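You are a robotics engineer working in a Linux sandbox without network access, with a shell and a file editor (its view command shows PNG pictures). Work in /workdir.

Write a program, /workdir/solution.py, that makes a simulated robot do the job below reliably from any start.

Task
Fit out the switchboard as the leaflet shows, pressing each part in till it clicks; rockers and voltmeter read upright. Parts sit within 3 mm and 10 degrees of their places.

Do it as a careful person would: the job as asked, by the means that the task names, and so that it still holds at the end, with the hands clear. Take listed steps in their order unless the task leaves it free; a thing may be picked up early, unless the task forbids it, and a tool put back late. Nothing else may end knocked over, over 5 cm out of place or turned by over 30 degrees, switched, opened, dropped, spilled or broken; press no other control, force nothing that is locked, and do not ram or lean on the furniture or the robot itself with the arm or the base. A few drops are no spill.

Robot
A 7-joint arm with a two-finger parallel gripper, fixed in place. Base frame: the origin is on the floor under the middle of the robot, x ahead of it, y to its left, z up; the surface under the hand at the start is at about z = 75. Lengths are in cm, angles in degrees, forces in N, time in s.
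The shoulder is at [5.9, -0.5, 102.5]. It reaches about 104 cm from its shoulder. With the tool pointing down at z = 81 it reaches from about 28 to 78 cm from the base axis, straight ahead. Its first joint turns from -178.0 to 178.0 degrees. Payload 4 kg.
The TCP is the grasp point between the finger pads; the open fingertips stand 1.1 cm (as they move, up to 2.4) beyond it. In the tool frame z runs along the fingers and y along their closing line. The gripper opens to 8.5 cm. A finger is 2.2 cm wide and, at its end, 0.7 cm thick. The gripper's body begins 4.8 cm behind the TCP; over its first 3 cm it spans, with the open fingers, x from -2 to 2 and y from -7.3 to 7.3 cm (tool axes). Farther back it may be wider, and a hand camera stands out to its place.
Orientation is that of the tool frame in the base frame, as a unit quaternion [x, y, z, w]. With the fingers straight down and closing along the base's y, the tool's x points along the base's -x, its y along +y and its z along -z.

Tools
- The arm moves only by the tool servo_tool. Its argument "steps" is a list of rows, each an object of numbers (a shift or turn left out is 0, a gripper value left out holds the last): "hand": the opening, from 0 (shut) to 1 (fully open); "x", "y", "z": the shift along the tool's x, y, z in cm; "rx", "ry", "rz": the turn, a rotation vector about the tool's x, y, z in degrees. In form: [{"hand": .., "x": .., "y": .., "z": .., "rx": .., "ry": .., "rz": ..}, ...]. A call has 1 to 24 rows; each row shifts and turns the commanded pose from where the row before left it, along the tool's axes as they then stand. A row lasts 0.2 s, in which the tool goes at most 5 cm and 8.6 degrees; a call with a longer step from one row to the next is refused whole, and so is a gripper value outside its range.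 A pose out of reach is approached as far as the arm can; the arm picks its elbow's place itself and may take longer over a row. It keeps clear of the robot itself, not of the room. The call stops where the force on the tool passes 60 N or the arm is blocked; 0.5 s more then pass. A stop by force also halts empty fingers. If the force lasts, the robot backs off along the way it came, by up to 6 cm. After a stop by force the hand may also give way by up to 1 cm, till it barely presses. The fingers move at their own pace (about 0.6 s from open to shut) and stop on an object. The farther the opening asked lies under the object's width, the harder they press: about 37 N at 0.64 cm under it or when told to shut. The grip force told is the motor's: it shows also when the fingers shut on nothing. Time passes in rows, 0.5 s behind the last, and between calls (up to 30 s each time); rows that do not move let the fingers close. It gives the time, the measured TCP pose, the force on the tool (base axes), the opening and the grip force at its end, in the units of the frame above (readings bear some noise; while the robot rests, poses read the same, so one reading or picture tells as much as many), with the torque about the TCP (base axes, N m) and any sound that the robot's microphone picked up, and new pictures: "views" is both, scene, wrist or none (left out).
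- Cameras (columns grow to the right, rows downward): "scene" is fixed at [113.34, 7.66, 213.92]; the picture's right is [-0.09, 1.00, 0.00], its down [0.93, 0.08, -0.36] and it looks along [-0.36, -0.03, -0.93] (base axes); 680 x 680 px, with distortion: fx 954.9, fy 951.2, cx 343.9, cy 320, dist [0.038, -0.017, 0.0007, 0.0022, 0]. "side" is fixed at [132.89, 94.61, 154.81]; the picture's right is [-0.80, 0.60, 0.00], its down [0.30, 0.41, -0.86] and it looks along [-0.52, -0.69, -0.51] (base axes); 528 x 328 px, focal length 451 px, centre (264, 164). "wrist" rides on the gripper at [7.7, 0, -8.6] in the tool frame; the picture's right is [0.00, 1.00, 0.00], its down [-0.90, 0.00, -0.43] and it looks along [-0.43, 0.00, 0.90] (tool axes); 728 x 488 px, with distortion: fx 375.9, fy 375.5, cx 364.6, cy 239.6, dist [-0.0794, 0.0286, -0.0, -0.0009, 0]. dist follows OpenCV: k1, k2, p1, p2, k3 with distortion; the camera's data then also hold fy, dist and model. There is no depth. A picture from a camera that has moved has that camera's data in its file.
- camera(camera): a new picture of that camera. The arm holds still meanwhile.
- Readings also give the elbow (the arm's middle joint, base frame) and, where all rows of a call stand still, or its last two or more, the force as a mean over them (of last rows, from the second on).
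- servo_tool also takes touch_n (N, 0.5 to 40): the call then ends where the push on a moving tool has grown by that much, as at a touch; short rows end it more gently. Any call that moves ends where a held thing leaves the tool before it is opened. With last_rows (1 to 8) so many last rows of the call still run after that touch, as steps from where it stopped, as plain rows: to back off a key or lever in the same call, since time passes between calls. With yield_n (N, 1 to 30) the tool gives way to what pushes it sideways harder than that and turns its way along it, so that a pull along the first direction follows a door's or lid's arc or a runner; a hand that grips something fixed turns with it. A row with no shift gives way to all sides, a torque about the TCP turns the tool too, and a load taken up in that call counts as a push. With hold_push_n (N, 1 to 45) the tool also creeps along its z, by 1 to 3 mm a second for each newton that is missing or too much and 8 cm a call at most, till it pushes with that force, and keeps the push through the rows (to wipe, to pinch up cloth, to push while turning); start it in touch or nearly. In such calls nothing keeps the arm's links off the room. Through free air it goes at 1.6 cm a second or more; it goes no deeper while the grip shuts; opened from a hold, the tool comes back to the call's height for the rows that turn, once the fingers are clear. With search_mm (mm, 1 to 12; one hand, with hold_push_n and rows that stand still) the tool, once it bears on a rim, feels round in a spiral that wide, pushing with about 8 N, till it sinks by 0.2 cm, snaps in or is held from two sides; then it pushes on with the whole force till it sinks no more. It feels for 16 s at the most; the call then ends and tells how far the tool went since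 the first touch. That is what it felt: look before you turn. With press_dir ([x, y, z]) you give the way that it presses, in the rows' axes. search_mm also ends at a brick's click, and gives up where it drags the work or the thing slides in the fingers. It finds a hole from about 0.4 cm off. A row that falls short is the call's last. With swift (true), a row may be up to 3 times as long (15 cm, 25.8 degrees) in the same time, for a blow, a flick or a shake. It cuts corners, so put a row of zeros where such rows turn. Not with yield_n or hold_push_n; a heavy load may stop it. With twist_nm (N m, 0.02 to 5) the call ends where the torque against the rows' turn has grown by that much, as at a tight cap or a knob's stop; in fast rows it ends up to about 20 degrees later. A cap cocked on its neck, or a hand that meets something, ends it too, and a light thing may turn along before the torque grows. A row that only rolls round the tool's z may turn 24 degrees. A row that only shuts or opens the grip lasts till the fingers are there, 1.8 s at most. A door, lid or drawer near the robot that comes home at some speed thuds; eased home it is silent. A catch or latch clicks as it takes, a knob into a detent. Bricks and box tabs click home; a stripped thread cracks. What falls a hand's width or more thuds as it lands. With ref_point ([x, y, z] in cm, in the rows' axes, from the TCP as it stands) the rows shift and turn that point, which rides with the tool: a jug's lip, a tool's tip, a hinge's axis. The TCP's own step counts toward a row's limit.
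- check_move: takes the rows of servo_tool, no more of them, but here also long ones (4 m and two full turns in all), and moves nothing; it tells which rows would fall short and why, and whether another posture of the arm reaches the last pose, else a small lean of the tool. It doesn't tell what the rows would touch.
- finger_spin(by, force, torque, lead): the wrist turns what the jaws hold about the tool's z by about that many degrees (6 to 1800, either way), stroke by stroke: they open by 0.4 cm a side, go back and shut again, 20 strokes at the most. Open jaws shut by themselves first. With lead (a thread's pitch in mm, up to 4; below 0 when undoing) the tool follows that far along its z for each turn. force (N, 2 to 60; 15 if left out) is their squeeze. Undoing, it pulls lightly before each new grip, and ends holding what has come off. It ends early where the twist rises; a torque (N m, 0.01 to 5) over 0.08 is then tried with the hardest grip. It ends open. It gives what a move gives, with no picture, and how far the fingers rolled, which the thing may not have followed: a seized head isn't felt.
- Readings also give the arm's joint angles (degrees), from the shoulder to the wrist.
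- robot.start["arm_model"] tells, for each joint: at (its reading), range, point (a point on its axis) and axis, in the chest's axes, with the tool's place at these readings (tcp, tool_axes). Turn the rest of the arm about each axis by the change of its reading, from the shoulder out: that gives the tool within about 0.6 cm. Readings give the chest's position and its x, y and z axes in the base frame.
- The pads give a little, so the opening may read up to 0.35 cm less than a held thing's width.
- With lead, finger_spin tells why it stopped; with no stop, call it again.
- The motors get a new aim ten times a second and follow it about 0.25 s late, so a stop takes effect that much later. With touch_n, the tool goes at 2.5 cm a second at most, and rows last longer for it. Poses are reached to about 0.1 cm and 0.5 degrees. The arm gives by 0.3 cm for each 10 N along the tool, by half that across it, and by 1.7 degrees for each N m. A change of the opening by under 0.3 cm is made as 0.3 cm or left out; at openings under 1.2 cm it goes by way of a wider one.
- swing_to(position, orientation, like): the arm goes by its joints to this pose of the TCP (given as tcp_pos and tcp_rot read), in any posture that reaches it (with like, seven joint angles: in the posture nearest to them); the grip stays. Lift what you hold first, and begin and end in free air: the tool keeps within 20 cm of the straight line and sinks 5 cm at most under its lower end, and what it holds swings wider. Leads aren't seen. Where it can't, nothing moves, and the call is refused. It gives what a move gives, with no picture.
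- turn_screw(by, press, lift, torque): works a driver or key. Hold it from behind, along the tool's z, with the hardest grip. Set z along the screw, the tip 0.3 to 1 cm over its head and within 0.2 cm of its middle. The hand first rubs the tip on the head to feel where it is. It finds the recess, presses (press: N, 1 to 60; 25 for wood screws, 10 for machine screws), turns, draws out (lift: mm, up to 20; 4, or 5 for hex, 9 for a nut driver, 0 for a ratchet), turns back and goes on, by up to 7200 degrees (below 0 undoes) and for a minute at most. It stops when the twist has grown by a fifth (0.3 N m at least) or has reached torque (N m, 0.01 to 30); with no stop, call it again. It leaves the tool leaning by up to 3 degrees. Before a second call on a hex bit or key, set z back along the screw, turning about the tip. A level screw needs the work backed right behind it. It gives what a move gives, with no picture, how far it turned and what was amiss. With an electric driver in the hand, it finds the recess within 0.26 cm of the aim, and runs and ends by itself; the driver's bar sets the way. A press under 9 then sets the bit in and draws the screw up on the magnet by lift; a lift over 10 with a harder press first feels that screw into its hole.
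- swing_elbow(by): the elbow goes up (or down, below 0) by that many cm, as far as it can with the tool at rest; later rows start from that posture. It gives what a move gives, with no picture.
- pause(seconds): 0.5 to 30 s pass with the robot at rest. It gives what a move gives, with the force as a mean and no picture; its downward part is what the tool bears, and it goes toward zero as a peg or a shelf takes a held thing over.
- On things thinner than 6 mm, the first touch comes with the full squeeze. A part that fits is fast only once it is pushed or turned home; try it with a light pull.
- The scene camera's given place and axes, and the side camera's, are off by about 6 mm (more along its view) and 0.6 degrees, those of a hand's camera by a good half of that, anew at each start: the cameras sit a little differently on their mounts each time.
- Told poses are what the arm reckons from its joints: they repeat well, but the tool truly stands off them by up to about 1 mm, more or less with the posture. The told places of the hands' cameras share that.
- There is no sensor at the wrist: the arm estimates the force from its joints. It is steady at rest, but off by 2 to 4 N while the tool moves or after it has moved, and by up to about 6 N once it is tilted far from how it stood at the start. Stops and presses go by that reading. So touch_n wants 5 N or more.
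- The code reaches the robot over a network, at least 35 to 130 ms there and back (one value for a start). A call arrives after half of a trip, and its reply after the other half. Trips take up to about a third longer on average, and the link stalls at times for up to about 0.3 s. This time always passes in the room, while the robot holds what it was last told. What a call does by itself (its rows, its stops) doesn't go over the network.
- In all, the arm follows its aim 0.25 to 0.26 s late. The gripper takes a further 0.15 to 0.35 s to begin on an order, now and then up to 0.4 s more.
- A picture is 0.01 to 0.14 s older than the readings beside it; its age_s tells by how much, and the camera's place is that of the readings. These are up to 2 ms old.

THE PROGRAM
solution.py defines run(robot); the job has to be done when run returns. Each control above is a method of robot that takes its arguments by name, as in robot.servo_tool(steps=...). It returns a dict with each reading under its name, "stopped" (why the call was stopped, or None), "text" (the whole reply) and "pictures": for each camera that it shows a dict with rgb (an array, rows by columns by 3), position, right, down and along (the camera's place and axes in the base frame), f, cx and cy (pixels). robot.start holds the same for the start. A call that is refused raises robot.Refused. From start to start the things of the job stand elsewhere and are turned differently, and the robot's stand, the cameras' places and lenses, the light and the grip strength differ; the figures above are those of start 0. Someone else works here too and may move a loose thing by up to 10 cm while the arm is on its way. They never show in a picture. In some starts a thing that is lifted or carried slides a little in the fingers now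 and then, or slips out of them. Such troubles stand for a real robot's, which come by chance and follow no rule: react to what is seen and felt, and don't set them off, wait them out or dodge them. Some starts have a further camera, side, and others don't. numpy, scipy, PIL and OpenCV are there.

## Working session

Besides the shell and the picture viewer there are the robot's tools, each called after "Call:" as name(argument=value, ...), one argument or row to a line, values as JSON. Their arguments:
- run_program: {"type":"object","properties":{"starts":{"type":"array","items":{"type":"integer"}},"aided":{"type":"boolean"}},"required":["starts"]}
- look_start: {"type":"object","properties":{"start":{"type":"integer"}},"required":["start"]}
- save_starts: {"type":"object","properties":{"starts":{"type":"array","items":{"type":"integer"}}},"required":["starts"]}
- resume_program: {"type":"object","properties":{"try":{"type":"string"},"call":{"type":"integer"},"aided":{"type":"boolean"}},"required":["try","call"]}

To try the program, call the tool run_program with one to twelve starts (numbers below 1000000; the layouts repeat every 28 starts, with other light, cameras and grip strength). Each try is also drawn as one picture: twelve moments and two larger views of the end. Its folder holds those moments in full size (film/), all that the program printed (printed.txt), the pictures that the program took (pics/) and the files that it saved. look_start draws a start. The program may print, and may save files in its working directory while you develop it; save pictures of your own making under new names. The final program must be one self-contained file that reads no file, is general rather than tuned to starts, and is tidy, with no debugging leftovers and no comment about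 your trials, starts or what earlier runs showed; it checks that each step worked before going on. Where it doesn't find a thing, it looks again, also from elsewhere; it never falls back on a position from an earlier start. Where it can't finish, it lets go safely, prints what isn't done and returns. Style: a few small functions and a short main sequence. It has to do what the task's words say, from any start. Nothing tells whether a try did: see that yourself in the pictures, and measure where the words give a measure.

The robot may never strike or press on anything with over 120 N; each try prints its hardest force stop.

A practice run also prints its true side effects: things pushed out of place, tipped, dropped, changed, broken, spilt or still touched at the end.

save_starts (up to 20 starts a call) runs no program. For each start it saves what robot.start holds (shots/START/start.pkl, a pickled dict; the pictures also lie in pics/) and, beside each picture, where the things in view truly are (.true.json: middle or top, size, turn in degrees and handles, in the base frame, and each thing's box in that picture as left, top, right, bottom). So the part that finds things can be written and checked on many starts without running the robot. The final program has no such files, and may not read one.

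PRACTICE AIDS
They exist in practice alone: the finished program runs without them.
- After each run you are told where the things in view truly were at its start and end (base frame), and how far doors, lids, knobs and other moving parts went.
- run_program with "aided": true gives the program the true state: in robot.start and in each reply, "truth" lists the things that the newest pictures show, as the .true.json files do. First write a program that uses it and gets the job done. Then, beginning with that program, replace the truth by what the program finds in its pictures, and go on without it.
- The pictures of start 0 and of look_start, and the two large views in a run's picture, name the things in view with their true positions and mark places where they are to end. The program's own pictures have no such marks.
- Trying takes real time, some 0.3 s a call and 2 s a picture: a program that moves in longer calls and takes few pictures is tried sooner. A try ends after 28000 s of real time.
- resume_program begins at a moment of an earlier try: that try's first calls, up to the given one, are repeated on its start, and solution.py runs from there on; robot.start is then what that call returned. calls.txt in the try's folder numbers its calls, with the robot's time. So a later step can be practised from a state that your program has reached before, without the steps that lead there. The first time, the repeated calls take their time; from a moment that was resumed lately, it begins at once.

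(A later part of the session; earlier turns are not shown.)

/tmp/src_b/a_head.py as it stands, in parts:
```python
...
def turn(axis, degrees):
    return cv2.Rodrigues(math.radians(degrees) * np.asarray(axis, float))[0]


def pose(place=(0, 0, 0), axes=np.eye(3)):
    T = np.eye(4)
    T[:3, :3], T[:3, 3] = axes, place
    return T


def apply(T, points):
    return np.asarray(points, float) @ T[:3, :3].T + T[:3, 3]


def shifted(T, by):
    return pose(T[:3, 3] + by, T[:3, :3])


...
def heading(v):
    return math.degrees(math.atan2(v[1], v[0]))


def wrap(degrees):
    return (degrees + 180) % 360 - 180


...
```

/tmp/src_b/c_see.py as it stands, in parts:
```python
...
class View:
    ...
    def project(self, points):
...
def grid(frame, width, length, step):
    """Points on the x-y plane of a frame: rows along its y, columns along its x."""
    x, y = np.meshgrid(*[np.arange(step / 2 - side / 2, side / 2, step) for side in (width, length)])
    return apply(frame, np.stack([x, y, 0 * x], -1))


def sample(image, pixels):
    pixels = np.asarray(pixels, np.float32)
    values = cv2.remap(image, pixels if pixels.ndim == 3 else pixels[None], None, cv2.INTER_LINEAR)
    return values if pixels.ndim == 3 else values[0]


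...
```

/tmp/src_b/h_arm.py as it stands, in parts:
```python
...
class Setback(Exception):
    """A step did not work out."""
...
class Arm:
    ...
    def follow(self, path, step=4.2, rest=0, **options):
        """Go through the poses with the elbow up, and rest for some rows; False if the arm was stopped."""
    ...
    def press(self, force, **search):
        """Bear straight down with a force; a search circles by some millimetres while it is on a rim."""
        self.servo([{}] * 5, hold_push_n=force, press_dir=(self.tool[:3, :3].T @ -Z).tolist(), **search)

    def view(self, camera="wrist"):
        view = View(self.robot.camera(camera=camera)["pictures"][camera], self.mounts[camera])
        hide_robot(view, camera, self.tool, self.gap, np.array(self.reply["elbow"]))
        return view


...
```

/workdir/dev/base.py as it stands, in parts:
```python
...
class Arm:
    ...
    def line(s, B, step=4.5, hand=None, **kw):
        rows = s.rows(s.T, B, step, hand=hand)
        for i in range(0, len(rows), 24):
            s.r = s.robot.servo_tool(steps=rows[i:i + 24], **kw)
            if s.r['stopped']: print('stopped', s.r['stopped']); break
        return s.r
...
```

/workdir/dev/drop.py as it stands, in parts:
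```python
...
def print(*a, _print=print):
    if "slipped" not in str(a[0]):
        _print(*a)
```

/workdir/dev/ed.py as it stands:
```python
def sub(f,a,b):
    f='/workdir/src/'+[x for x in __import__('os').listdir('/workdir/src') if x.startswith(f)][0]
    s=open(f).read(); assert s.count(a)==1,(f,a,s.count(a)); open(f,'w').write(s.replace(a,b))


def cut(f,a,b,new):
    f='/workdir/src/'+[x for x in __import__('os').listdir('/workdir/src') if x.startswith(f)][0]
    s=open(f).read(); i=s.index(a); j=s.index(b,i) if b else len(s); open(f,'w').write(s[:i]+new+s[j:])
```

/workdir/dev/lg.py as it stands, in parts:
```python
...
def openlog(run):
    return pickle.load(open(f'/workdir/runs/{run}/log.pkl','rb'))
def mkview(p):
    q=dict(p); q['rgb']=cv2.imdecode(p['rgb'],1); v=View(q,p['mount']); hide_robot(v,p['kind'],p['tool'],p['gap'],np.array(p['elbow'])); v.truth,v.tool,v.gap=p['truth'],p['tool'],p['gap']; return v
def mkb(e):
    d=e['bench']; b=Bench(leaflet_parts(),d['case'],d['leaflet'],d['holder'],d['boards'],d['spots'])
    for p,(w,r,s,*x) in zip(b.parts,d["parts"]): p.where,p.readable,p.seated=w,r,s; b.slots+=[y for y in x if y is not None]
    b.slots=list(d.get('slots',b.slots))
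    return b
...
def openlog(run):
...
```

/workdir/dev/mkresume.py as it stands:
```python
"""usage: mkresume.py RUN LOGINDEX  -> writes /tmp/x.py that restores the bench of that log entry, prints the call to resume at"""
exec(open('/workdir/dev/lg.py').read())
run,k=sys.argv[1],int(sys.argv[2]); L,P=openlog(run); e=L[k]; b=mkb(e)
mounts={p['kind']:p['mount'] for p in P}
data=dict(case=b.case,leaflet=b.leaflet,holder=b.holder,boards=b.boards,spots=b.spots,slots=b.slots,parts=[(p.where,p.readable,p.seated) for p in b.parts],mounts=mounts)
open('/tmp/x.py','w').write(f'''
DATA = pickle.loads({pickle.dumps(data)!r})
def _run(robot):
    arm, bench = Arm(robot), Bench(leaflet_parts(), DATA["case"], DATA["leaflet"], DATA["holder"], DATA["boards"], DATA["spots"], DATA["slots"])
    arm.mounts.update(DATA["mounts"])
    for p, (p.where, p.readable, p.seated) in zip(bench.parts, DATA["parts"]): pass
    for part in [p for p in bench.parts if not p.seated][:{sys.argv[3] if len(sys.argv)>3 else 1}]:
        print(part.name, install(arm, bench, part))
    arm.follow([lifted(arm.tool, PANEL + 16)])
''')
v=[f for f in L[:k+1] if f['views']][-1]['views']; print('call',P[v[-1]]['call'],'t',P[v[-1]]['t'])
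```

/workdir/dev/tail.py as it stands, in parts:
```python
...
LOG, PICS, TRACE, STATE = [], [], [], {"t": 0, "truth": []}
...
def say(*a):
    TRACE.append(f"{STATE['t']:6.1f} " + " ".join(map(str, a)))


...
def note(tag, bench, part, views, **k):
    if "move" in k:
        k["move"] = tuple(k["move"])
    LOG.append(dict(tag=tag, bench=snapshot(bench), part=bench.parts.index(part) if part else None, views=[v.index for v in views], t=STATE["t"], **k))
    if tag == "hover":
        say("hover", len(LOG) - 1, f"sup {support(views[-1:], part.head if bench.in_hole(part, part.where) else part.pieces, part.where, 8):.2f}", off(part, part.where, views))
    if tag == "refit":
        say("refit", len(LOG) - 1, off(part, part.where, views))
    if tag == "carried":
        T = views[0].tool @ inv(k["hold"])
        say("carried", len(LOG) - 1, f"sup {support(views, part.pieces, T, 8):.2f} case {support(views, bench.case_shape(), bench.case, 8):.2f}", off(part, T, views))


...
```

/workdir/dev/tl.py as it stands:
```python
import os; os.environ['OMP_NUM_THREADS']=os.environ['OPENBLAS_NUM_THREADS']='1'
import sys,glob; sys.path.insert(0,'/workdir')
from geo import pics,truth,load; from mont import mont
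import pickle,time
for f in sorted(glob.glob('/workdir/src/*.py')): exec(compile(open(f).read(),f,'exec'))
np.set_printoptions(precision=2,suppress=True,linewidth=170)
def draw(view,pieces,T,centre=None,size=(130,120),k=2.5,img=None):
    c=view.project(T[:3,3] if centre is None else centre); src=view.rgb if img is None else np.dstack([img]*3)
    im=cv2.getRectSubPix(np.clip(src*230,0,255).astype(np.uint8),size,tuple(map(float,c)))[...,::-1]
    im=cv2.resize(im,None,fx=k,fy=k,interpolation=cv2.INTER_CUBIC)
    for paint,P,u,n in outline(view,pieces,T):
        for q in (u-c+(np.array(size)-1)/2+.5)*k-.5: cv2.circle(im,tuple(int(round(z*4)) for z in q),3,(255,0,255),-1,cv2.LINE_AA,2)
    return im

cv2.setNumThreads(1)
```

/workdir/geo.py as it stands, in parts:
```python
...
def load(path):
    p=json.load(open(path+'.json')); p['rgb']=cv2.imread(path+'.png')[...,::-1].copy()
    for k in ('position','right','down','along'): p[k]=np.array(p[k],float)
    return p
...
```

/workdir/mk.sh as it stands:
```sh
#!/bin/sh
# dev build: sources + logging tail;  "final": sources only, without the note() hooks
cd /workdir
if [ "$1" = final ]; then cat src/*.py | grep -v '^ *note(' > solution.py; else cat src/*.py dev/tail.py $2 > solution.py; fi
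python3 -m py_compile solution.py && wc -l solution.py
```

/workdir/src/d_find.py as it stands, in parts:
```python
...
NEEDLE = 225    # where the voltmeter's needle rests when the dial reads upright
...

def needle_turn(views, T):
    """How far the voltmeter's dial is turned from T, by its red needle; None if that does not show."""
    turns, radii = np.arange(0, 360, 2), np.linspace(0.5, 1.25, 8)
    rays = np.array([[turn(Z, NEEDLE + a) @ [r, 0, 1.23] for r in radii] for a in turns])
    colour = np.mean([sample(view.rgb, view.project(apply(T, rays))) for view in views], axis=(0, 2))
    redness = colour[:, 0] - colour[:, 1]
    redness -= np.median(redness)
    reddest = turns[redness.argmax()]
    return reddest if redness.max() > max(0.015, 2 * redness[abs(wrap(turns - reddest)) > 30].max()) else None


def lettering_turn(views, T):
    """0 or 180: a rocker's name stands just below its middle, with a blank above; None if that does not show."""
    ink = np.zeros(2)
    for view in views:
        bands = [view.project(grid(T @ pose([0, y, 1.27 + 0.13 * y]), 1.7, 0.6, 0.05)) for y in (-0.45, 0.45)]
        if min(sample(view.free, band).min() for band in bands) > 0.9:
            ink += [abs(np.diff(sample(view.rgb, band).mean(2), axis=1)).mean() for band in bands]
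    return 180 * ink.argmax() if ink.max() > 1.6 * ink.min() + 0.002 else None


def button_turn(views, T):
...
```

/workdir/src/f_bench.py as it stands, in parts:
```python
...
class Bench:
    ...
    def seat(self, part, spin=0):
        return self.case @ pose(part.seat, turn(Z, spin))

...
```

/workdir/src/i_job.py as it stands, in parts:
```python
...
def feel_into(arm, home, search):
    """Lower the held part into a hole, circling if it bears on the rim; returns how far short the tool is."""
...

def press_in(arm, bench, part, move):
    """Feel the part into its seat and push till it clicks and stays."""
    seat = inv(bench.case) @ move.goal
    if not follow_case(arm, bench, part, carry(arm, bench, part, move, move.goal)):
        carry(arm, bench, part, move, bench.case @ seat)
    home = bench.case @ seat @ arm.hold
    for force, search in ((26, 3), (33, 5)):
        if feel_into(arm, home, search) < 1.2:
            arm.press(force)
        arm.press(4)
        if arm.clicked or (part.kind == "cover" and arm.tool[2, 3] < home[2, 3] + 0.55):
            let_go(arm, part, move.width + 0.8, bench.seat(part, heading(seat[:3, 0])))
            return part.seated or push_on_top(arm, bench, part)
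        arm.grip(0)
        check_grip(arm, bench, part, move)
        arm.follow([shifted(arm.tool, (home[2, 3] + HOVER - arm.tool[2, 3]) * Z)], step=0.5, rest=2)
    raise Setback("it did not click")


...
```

View /tmp/m.png

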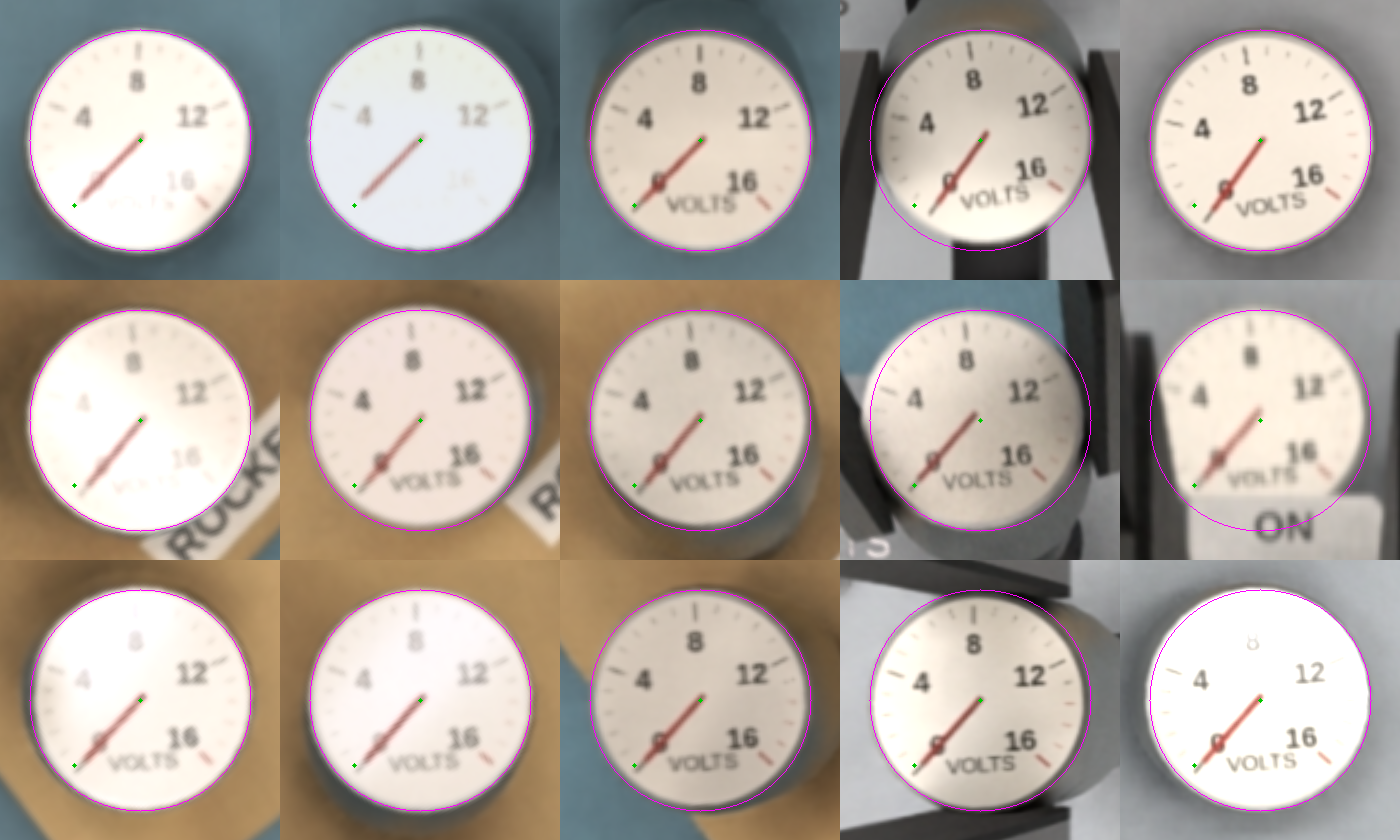

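```bash
cd /workdir; awk '$1>55 && $1<150 {print substr($0,1,200)}' runs/026_start117/trace.txt | grep -vE "servo_tool n=(12|14|1[0-9]) " | head -50
```

```text
  56.7    #27 servo_tool n=5  p=[ -0.22 -57.04  85.17] F=[-1.1  0.3  1.6] gap=8.53 el=135 j3=-18 j7=51 
  56.7 update 2 voltmeter size 22 cpu 0.5 seen ?
  56.7 PLAN 3 voltmeter mat X w3.7+1.5 tilt 39>38 readable False tip [-0.24  0.24  0.19] pick [  6.41 -60.61  78.34] place [  8.53 -58.78  78.78] cpu 1.6
  60.1    #29 servo_tool n=1  p=[ -0.19 -57.04  85.17] F=[-1.2  0.1  1.7] gap=5.24 el=135 j3=-18 j7=51 
  66.4 hover 4 sup 0.40 ?
  66.4 refit 5 ?
  68.6    #33 servo_tool n=7 {'touch_n': 7} p=[  6.37 -60.66  78.34] F=[-2.4 -1.2  0.8] gap=5.2 el=129 j3=0 j7=-56 
  69.8    #34 servo_tool n=1  p=[  6.37 -60.67  78.32] F=[-2.2 -1.1  0.8] gap=3.64 el=129 j3=0 j7=-56 
  70.8    #35 servo_tool n=2  p=[  6.37 -60.64  81.39] F=[-2.5 -1.6  1.3] gap=3.64 el=131 j3=2 j7=-60 
  75.5    #37 servo_tool n=5  p=[  8.52 -58.81  81.76] F=[-0.7  3.2  1.6] gap=3.64 el=118 j3=35 j7=-116 
  77.0    #38 swing_elbow n=0 {'by': 30} p=[  8.53 -58.82  81.74] F=[1.4 2.9 2.9] gap=3.64 el=119 j3=16 j7=-124 
  77.0 carried 6 sup 0.80 case 0.00 ?
  79.1    #40 servo_tool n=7 {'touch_n': 7} p=[  8.55 -58.79  78.81] F=[0.1 2.9 6.9] gap=3.64 el=118 j3=17 j7=-125 
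  80.3    #41 servo_tool n=1  p=[  8.53 -58.77  78.66] F=[0.7 3.2 3.1] gap=4.92 el=118 j3=17 j7=-125 
  81.5    #42 servo_tool n=3  p=[  8.53 -58.7   81.71] F=[-1.2  3.1  2.2] gap=4.92 el=119 j3=17 j7=-124 
  82.9    #43 servo_tool n=1  p=[  8.53 -58.7   81.69] F=[-1.2  3.   2.3] gap=8.53 el=119 j3=17 j7=-124 
  91.7    #46 swing_elbow n=0 {'by': 30} p=[  9.63 -53.87  84.99] F=[-4.4  0.7  2.8] gap=8.53 el=137 j3=-20 j7=54 
  93.5    #48 servo_tool n=5  p=[ -0.56 -53.57  84.98] F=[-2.1  0.6  1.2] gap=8.53 el=137 j3=-18 j7=55 
  93.5 update 7 voltmeter size 22 cpu 0.3 seen ?
  93.5 PLAN 8 voltmeter seat X w3.7+1.5 tilt 0>0 readable True tip [ 0.   -0.    0.42] pick [  7.58 -58.55  79.49] place [ 49.02 -43.42  81.73] cpu 0.8
  96.0    #50 servo_tool n=1  p=[ -0.56 -53.57  84.98] F=[-2.1  0.5  1.3] gap=5.24 el=137 j3=-18 j7=55 
  99.4 hover 9 sup 0.69 ?
  99.4 refit 10 ?
 101.6    #53 servo_tool n=7 {'touch_n': 7} p=[  7.51 -58.61  79.46] F=[-1.   0.6  3.2] gap=5.2 el=128 j3=21 j7=-36 
 103.5    #54 servo_tool n=1  p=[  7.51 -58.6   79.47] F=[-1.5  0.8  3. ] gap=3.69 el=128 j3=21 j7=-36 
 104.7    #55 servo_tool n=3  p=[  7.5  -58.57  82.52] F=[-0.8 -0.8  1.1] gap=3.69 el=129 j3=22 j7=-37 
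 112.7    #58 servo_tool n=6  p=[ 49.1 -43.5  84.7] F=[-2.5 -1.1  2.4] gap=3.64 el=128 j3=-23 j7=90 
 112.7 carried 11 sup 0.31 case 0.90 ?
 114.6    #60 servo_tool n=6 {'touch_n': 7} p=[ 49.02 -43.41  82.05] F=[-2.3  1.   2.9] gap=3.64 el=127 j3=-22 j7=90 
 116.2    #61 servo_tool n=5 {'hold_push_n': 9} p=[ 49.04 -43.4   82.04] F=[-3.2  1.9  9.4] gap=3.64 el=127 j3=-22 j7=90 
 117.8    #62 servo_tool n=5 {'hold_push_n': 26} p=[ 49.02 -43.35  81.91] F=[-8.7  8.4 24.9] gap=3.64 el=127 j3=-22 j7=90 heard: snap 
 119.4    #63 servo_tool n=5 {'hold_push_n': 4} p=[ 49.02 -43.35  81.92] F=[-2.2  2.5  2.5] gap=3.64 el=127 j3=-22 j7=90 
 120.6    #64 servo_tool n=1  p=[ 49.   -43.43  81.86] F=[-1.   0.4  2.6] gap=4.52 el=127 j3=-22 j7=90 
 121.6    #65 servo_tool n=2  p=[ 49.02 -43.43  84.86] F=[-3.2 -1.6  3.4] gap=4.52 el=128 j3=-23 j7=90 
 123.0    #66 servo_tool n=1  p=[ 49.03 -43.44  84.86] F=[-3.3 -1.7  3.8] gap=8.53 el=128 j3=-23 j7=90 
 128.3    #68 servo_tool n=8  p=[ 30.15 -68.75  85.75] F=[-2.7 -0.6  0. ] gap=8.53 el=129 j3=6 j7=6 
 130.1    #70 servo_tool n=5  p=[ 20.32 -71.37  85.82] F=[-0.8 -1.4  3.2] gap=8.53 el=129 j3=8 j7=7 
 130.1 update 12 outlet size 22 cpu 0.7 seen ?
 130.1 PLAN 13 outlet seat X w3.7+1.5 tilt 15>15 readable True tip [ 0.03 -0.05  0.42] pick [ 26.58 -75.01  80.31] place [ 57.06 -48.43  81.65] cpu 1.9
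 134.0    #72 servo_tool n=1  p=[ 20.34 -71.37  85.83] F=[-0.8 -1.4  3.2] gap=5.24 el=129 j3=8 j7=7 
 135.7    #73 servo_tool n=4  p=[ 26.56 -75.02  83.35] F=[-1.3 -0.2  2.1] gap=5.24 el=119 j3=8 j7=6 
 135.7 hover 14 sup 0.81 ?
 135.7 refit 15 ?
 137.9    #75 servo_tool n=7 {'touch_n': 7} p=[ 26.59 -75.03  80.29] F=[-3.1  1.2  2.4] gap=5.24 el=118 j3=8 j7=6 
 139.6    #76 servo_tool n=1  p=[ 26.59 -75.03  80.34] F=[-3.2  0.7  2.2] gap=3.69 el=118 j3=8 j7=6 
 140.6    #77 servo_tool n=2  p=[ 26.56 -75.03  83.37] F=[-2.5  1.1  0.3] gap=3.69 el=119 j3=8 j7=6 
 143.8 carried 16 sup 0.61 case 0.92 ?
 145.8    #80 servo_tool n=6 {'touch_n': 7} p=[ 57.05 -48.46  81.9 ] F=[-1.   0.2  2.7] gap=3.69 el=127 j3=5 j7=-2 
 147.4    #81 servo_tool n=5 {'hold_push_n': 9} p=[ 57.06 -48.49  81.82] F=[-3.6  2.6  8.4] gap=3.69 el=126 j3=6 j7=-2 
 149.0    #82 servo_tool n=5 {'hold_push_n': 26} p=[ 57.14 -48.58  81.54] F=[-9.9  5.7 24.3] gap=3.69 el=126 j3=5 j7=-2 
```

```bash
cd /workdir; cat > dev/t19.py <<'E'
"""needle reading against truth: collects voltmeter views in /tmp/needle.pkl"""
exec(open('/workdir/dev/lg.py').read())
out=[]
for run in sorted(os.listdir('runs')):
    if run[:3] not in ('014','015','018','022','023') : continue
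    L,P=openlog(run)
    for k,e in enumerate(L):
        if e['part']!=0 or e['tag'] not in('refit','carried'): continue
        b=mkb(e); part=b.parts[0]; ps=[P[i] for i in e['views']]
        T=part.where if e['tag']=='refit' else ps[0]['tool']@inv(e['hold'])
        if e['tag']=='refit': ps=ps[:-1]
        ts=[t for p in ps for t in p['truth'] if t['name']=='round voltmeter']
        if ts and ts[0]['tilt']<6 and T[2,2]>0.99 and norm(apply(T,part.middle)-ts[0]['centre'])<0.6:
            out.append((run,k,e['tag'],ps,T,ts[0]['yaw']))
pickle.dump(out,open('/tmp/needle.pkl','wb')); print(len(out))
E
python3 dev/t19.py; cat > /tmp/a.py <<'E'
exec(open('/workdir/dev/lg.py').read())
D=pickle.load(open('/tmp/needle.pkl','rb'))
def radon(views,T,power=1):
    turns=np.arange(0,360); line=np.array([[(r,side,1.23) for r in np.linspace(0.05,1.25,13)] for side in np.linspace(-0.25,0.25,13)]).reshape(-1,3)
    rays=np.array([line@turn(Z,NEEDLE+a).T for a in turns])
    colour=np.mean([sample(v.rgb,v.project(apply(T,rays))) for v in views],axis=0)
    red=(colour[...,0]-colour[...,1]).reshape(360,13,13)
    red=np.maximum(red-np.median(red),0)**power
    red=red.mean(2).max(1)
    return red.argmax()
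def pca(views,T):
    a=needle_turn(views,T)
    if a is None: return None
    out=[]
    for v in views:
        pts=grid(pose(axes=turn(Z,NEEDLE+a))@pose([0.65,0,1.23]),1.1,0.7,0.04)
        c=sample(v.rgb,v.project(apply(T,pts))); red=c[...,0]-c[...,1]
        red=red-red.min(0); w=np.maximum(red-0.5*red.max(0),0)+1e-9
        y=(w*np.arange(len(w))[:,None]).sum(0)/w.sum(0)
        out.append(math.degrees(math.atan(np.polyfit(np.arange(len(y)),y,1,w=w.max(0))[0])))
    return a+np.mean(out)
res={}
for run,k,tag,ps,T,yaw in D:
    views=[mkview(p) for p in ps]
    r=[f(views,T) for f in (needle_turn,radon,lambda v,T:radon(v,T,0.5),pca)]
    res.setdefault(tag,[]).append([np.nan if x is None else wrap(heading(T[:3,0])+x-yaw) for x in r])
for tag,r in res.items():
    r=np.array(r); print(tag,len(r),'none',np.isnan(r).sum(0),'mean',np.nanmean(r,0),'sd',np.nanstd(r,0),'max',np.nanmax(abs(r),0))
E
python3 /tmp/a.py
```

```text
100
refit 54 none [0 0 0 0] mean [-0.34 -0.1  -0.1  -0.07] sd [1.06 0.68 0.68 0.34] max [2.81 1.57 1.57 0.7 ]
carried 46 none [1 0 0 1] mean [1.07 0.24 0.2  0.1 ] sd [4.76 1.55 1.69 0.37] max [12.25  9.1  10.1   0.92]
```

```bash
cd /workdir; cat > /tmp/e.py <<'E'
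exec(open('/workdir/dev/ed.py').read())
cut('d_','def needle_turn','def lettering_turn','''def needle_turn(views, T):
    """How far the voltmeter's dial is turned from T, by a line along its red needle; None if that does not show."""
    def redness(view, points):
        return sample(view.rgb, view.project(apply(T, points))) @ [1, -1, 0]

    def slant(band):
        weights = np.maximum(band - (band.min(0) + band.max(0)) / 2, 0) + 1e-9
        crest = np.arange(len(band)) @ weights / weights.sum(0)
        return math.degrees(math.atan(np.polyfit(np.arange(len(crest)), crest, 1, w=weights.max(0))[0]))

    turns = np.arange(-180, 180, 2)
    rays = np.array([[turn(Z, NEEDLE + a) @ [r, 0, 1.23] for r in np.linspace(0.5, 1.25, 8)] for a in turns])
    red = np.mean([redness(view, rays) for view in views], axis=(0, 2))
    red, rough = red - np.median(red), turns[red.argmax()]
    if red.max() < max(0.015, 2 * red[abs(wrap(turns - rough)) > 30].max()):
        return None
    band = grid(pose(axes=turn(Z, NEEDLE + rough)) @ pose([0.65, 0, 1.23]), 1.1, 0.7, 0.04)
    return rough + np.mean([slant(redness(view, band)) for view in views])


''')
sub('i_','''def press_in(arm''','''def set_upright(arm, seat):
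    """Turn the voltmeter, still loose in its hole, till it reads upright; it may have turned in the fingers."""
    error = needle_turn([arm.view()], shifted(seat, 0.3 * Z)) or 0
    note("upright", bench=None, part=None, views=[], error=error)
    if abs(error) > 35:
        raise Setback("it has turned in the fingers")
    if abs(error) > 1:
        arm.follow([seat @ pose(axes=turn(Z, -error)) @ inv(seat) @ arm.tool], rest=2)


def press_in(arm''')
sub('i_','''        if feel_into(arm, home, search) < 1.2:
            arm.press(force)
''','''        if feel_into(arm, home, search) < 1.2:
            if part.kind == "voltmeter" and not arm.clicked:
                set_upright(arm, bench.seat(part))
            arm.press(force)
''')
f='/workdir/dev/tail.py'; s=open(f).read()
s=s.replace('''**k):
    if "move" in k:''','''**k):
    if bench is None:
        return say(tag, k, "pic", len(PICS) - 1)
    if "move" in k:'''); open(f,'w').write(s)
E
python3 /tmp/e.py; ./mk.sh; python3 /tmp/a.py; echo "snap at low force:"; for f in runs/0{14,15,18,22,23,25,26}*/trace.txt; do awk '/PLAN/{p=$4" "$5} /heard: snap/ && !/hold_push_n.: (26|33|30)/ {print p}' $f; done | sed 's/ seat//; s/ mat//' | awk '{print $NF}' | sort | uniq -c;  python3 dev/mkresume.py 026_start117 7 1
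```

```text
1769 solution.py
refit 54 none [0 0 0 0] mean [-0.07 -0.1  -0.1  -0.04] sd [0.34 0.68 0.68 0.35] max [0.7  1.57 1.57 0.69]
carried 46 none [1 0 0 1] mean [0.1  0.24 0.2  0.1 ] sd [0.37 1.55 1.69 0.36] max [ 0.92  9.1  10.1   1.02]
snap at low force:
     10 breaker
     10 cap
      1 cover
      2 outlet
      1 rocker
call 49 t 93.5
```

```bash
cd /workdir; ./mk.sh dev /tmp/x.py
```

```text
1778 solution.py
```

Call:
resume_program(
  try="026_start117",
  call=49,
)

```text
start 117: the program ran to its end; ended at 131 s after 24 calls; force stops 0; side effects: none; picture: runs/027_start117/film.png
truly, at the start (base frame, cm): switchboard case middle [49.5, -51.8, 77.3], turned -33.0 degrees; round voltmeter middle [7.9, -61.9, 76.7], turned 69.0 degrees; black power outlet middle [26.7, -75.5, 77.4], turned 48.0 degrees; red outlet cap middle [41.1, -68.4, 76.8], turned 120.0 degrees; green rocker middle [24.8, -48.6, 76.5], turned 97.0 degrees; white rocker middle [34.7, -66.0, 77.1], turned -131.0 degrees; blue rocker middle [21.5, -63.9, 77.1], turned -22.0 degrees; red rocker middle [33.8, -58.6, 76.8], turned 21.0 degrees; yellow rocker middle [19.3, -71.2, 77.1], turned 73.0 degrees; orange breaker middle [66.3, -22.9, 77.5], turned 45.0 degrees; orange breaker middle [60.1, -29.1, 77.5], turned 45.0 degrees; red breaker middle [56.9, -32.2, 77.5], turned 45.0 degrees; red breaker middle [69.5, -19.9, 77.5], turned 45.0 degrees; blue breaker middle [63.2, -26.0, 77.5], turned 45.0 degrees; clear breaker cover middle [60.5, -17.1, 77.3], turned -125.0 degrees; switchboard leaflet middle [26.6, -25.1, 88.3], turned 45.0 degrees
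truly, at the end (base frame, cm): switchboard case middle [49.5, -51.8, 77.3], turned -33.0 degrees; round voltmeter middle [49.0, -43.4, 78.8], turned -32.0 degrees; black power outlet middle [26.7, -75.5, 77.4], turned 48.0 degrees; red outlet cap middle [41.1, -68.4, 76.8], turned 120.0 degrees; green rocker middle [24.8, -48.6, 76.5], turned 97.0 degrees; white rocker middle [34.7, -66.0, 77.1], turned -131.0 degrees; blue rocker middle [21.5, -63.9, 77.1], turned -22.0 degrees; red rocker middle [33.8, -58.6, 76.8], turned 21.0 degrees; yellow rocker middle [19.3, -71.2, 77.1], turned 73.0 degrees; orange breaker middle [66.3, -22.9, 77.5], turned 45.0 degrees; orange breaker middle [60.1, -29.1, 77.5], turned 45.0 degrees; red breaker middle [56.9, -32.2, 77.5], turned 45.0 degrees; red breaker middle [69.5, -19.9, 77.5], turned 45.0 degrees; blue breaker middle [63.2, -26.0, 77.5], turned 45.0 degrees; clear breaker cover middle [60.5, -17.1, 77.3], turned -125.0 degrees; breaker board middle [63.2, -26.0, 76.2], turned 45.0 degrees
voltmeter True
t 130.6 pics 5
```

```bash
cd /workdir; cut -c1-180 runs/027_start117/trace.txt | tail -16; awk '/white rocker/{on=1} on{print substr($0,1,230)} /blue rocker/&&on&&/PLAN/{exit}' runs/026_start113/trace.txt | grep -vE "servo_tool n=(12|14|1[0-9]) " | awk '/PLAN.*white/{on=1} on' | head -32
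```

```text
 106.6    #9 servo_tool n=7 {'touch_n': 7} p=[  7.55 -58.51  79.45] F=[-1.4 -0.6  3.2] gap=5.2 el=128 j3=22 j7=-37 
 108.5    #10 servo_tool n=1  p=[  7.59 -58.59  79.54] F=[-1.2 -0.9  2.4] gap=3.69 el=128 j3=22 j7=-37 
 109.7    #11 servo_tool n=3  p=[  7.54 -58.6   82.55] F=[-1.3  0.8  1.4] gap=3.69 el=129 j3=23 j7=-38 
 112.8    #12 servo_tool n=12  p=[ 26.   -56.37  85.55] F=[0.2 0.  1. ] gap=3.69 el=130 j3=4 j7=15 
 115.8    #13 servo_tool n=12  p=[ 44.04 -47.47  85.52] F=[-1.2  1.   1.3] gap=3.64 el=129 j3=-17 j7=72 
 117.6    #14 servo_tool n=6  p=[ 49.02 -43.45  84.76] F=[-2.6 -0.2  1.6] gap=3.64 el=128 j3=-22 j7=90 
 117.6 carried 4 sup 0.22 case 0.89 ?
 119.6    #16 servo_tool n=6 {'touch_n': 7} p=[ 48.99 -43.41  82.23] F=[-0.3  1.8  5.1] gap=3.64 el=127 j3=-22 j7=90 
 121.2    #17 servo_tool n=5 {'hold_push_n': 9} p=[ 49.   -43.42  82.22] F=[-1.7  3.   9.6] gap=3.64 el=127 j3=-22 j7=90 
 121.2 upright {'error': np.float64(10.189864902530385)} pic 4
 122.8    #19 servo_tool n=4  p=[ 49.   -43.39  82.22] F=[-4.1  2.2  7.9] gap=3.64 el=127 j3=-20 j7=82 
 124.4    #20 servo_tool n=5 {'hold_push_n': 26} p=[ 48.98 -43.4   82.12] F=[-9.6  7.1 24.6] gap=3.64 el=127 j3=-20 j7=82 heard: snap 
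 126.0    #21 servo_tool n=5 {'hold_push_n': 4} p=[ 48.97 -43.4   82.12] F=[-4.9  3.3  3.2] gap=3.64 el=127 j3=-20 j7=82 
 127.6    #22 servo_tool n=1  p=[ 48.98 -43.41  82.12] F=[-2.4  0.7  1.4] gap=4.52 el=127 j3=-20 j7=82 
 128.7    #23 servo_tool n=2  p=[ 49.07 -43.4   85.11] F=[-1.5 -0.4 -0.8] gap=4.52 el=128 j3=-20 j7=82 
 130.6    #24 servo_tool n=3  p=[ 49.05 -43.46  94.93] F=[ 0.2 -0.1  3.1] gap=4.52 el=131 j3=-20 j7=84 
 202.9 PLAN 28 white rocker mat Y w4.3+1.5 tilt 1>0 readable False tip [-0.55  0.    0.38] pick [ 56.9  -46.6   78.93] place [ 59.78 -38.01  78.93] cpu 2.2
 207.0    #127 servo_tool n=1  p=[ 48.71 -46.28  85.62] F=[ 1.1  0.  -0.1] gap=5.85 el=135 j3=1 j7=2 
 209.3    #128 servo_tool n=9  p=[ 56.91 -46.59  81.92] F=[-1.2 -0.4  0.4] gap=5.85 el=120 j3=-7 j7=35 
 209.3 hover 29 sup 0.72 ?
 209.3 refit 30 ?
 211.2    #130 servo_tool n=6 {'touch_n': 7} p=[ 56.91 -46.59  78.91] F=[-1.1 -0.3  1.7] gap=5.85 el=119 j3=-7 j7=35 
 213.0    #131 servo_tool n=1  p=[ 56.92 -46.58  78.94] F=[-0.3  0.3  1.7] gap=4.39 el=119 j3=-7 j7=35 
 214.3    #132 servo_tool n=3  p=[ 56.91 -46.62  81.88] F=[-3.4 -0.8 -0.3] gap=4.39 el=120 j3=-7 j7=35 
 217.3 carried 31 sup 0.71 case 0.00 ?
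 219.4    #135 servo_tool n=7 {'touch_n': 7} p=[ 59.78 -38.01  78.95] F=[ 0.4 -1.4  2.6] gap=4.39 el=122 j3=-20 j7=86 
 220.5    #136 servo_tool n=1  p=[ 59.8  -37.99  78.81] F=[-0.9 -2.7  1.3] gap=5.47 el=122 j3=-20 j7=86 
 221.4    #137 servo_tool n=2  p=[ 59.85 -37.97  81.91] F=[-1.9 -0.9 -0.7] gap=5.47 el=123 j3=-20 j7=86 
 222.6    #138 servo_tool n=1  p=[ 59.88 -37.95  81.79] F=[-1.7 -0.5 -0.6] gap=8.47 el=123 j3=-20 j7=86 
 226.7    #140 servo_tool n=3  p=[ 57.78 -31.19  85.71] F=[-0.6 -1.5  0. ] gap=8.47 el=136 j3=1 j7=4 
 228.3    #142 servo_tool n=5  p=[ 51.93 -39.25  85.68] F=[-0.1 -0.1  1. ] gap=8.47 el=136 j3=3 j7=4 
 228.3 update 32 white rocker size 22 cpu 0.8 seen ?
 228.3 PLAN 33 white rocker mat Y w4.3+1.5 tilt 37>45 readable False tip [ 0.11  0.   -0.15] pick [ 60.19 -37.58  79.05] place [ 58.31 -39.69  79.1 ] cpu 0.4
 230.8    #144 servo_tool n=1  p=[ 51.94 -39.23  85.69] F=[-0.2 -0.1  1.1] gap=5.81 el=136 j3=3 j7=4 
 236.2    #146 swing_elbow n=0 {'by': 30} p=[ 60.12 -37.59  81.96] F=[-1.7 -0.1 -0.8] gap=5.81 el=120 j3=13 j7=-108 
 236.2 hover 34 sup 0.80 ?
 236.2 refit 35 ?
 238.2    #148 servo_tool n=6 {'touch_n': 7} p=[ 60.21 -37.53  79.07] F=[-0.5  0.7  0.2] gap=5.81 el=118 j3=13 j7=-110 
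 240.1    #149 servo_tool n=1  p=[ 60.16 -37.56  79.04] F=[-0.1  1.3  0.5] gap=4.39 el=118 j3=13 j7=-110 
 241.2    #150 servo_tool n=3  p=[ 60.17 -37.51  82.09] F=[ 0.  -1.1 -0.7] gap=4.39 el=120 j3=13 j7=-108 
 245.7    #152 servo_tool n=4  p=[ 58.34 -39.81  82.09] F=[ 1.3 -1.3  1.1] gap=4.39 el=118 j3=-22 j7=-71 
 245.7 carried 36 sup 0.21 case 0.74 ?
 247.7    #154 servo_tool n=7 {'touch_n': 7} p=[ 58.33 -39.76  80.32] F=[-0.2 -0.7  5.2] gap=4.01 el=117 j3=-22 j7=-69 stopped in row 7: the force on the tool changed by as much as was asked; the commanded pose now lies on the ro
 248.8    #155 servo_tool n=3 {'touch_n': 7} p=[ 58.26 -39.7   80.33] F=[-0.6  0.8  1.5] gap=4.01 el=117 j3=-22 j7=-69 stopped in row 3: the force on the tool changed by as much as was asked; the commanded pose now lies on the ro
 249.6    #156 servo_tool n=1  p=[ 58.28 -39.71  80.33] F=[-0.4  0.9  0.9] gap=4.01 el=117 j3=-22 j7=-69 
 249.6 SETBACK white rocker <run_path>.Setback: it could not be set down there
 250.9    #157 servo_tool n=4  p=[ 58.28 -39.67  85.95] F=[ 0.5 -0.6  0.5] gap=4.01 el=120 j3=-21 j7=-72 
 255.1    #159 servo_tool n=3  p=[ 52.44 -45.54  82.04] F=[-0.8 -1.  -1.7] gap=4.01 el=119 j3=16 j7=-110 
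```

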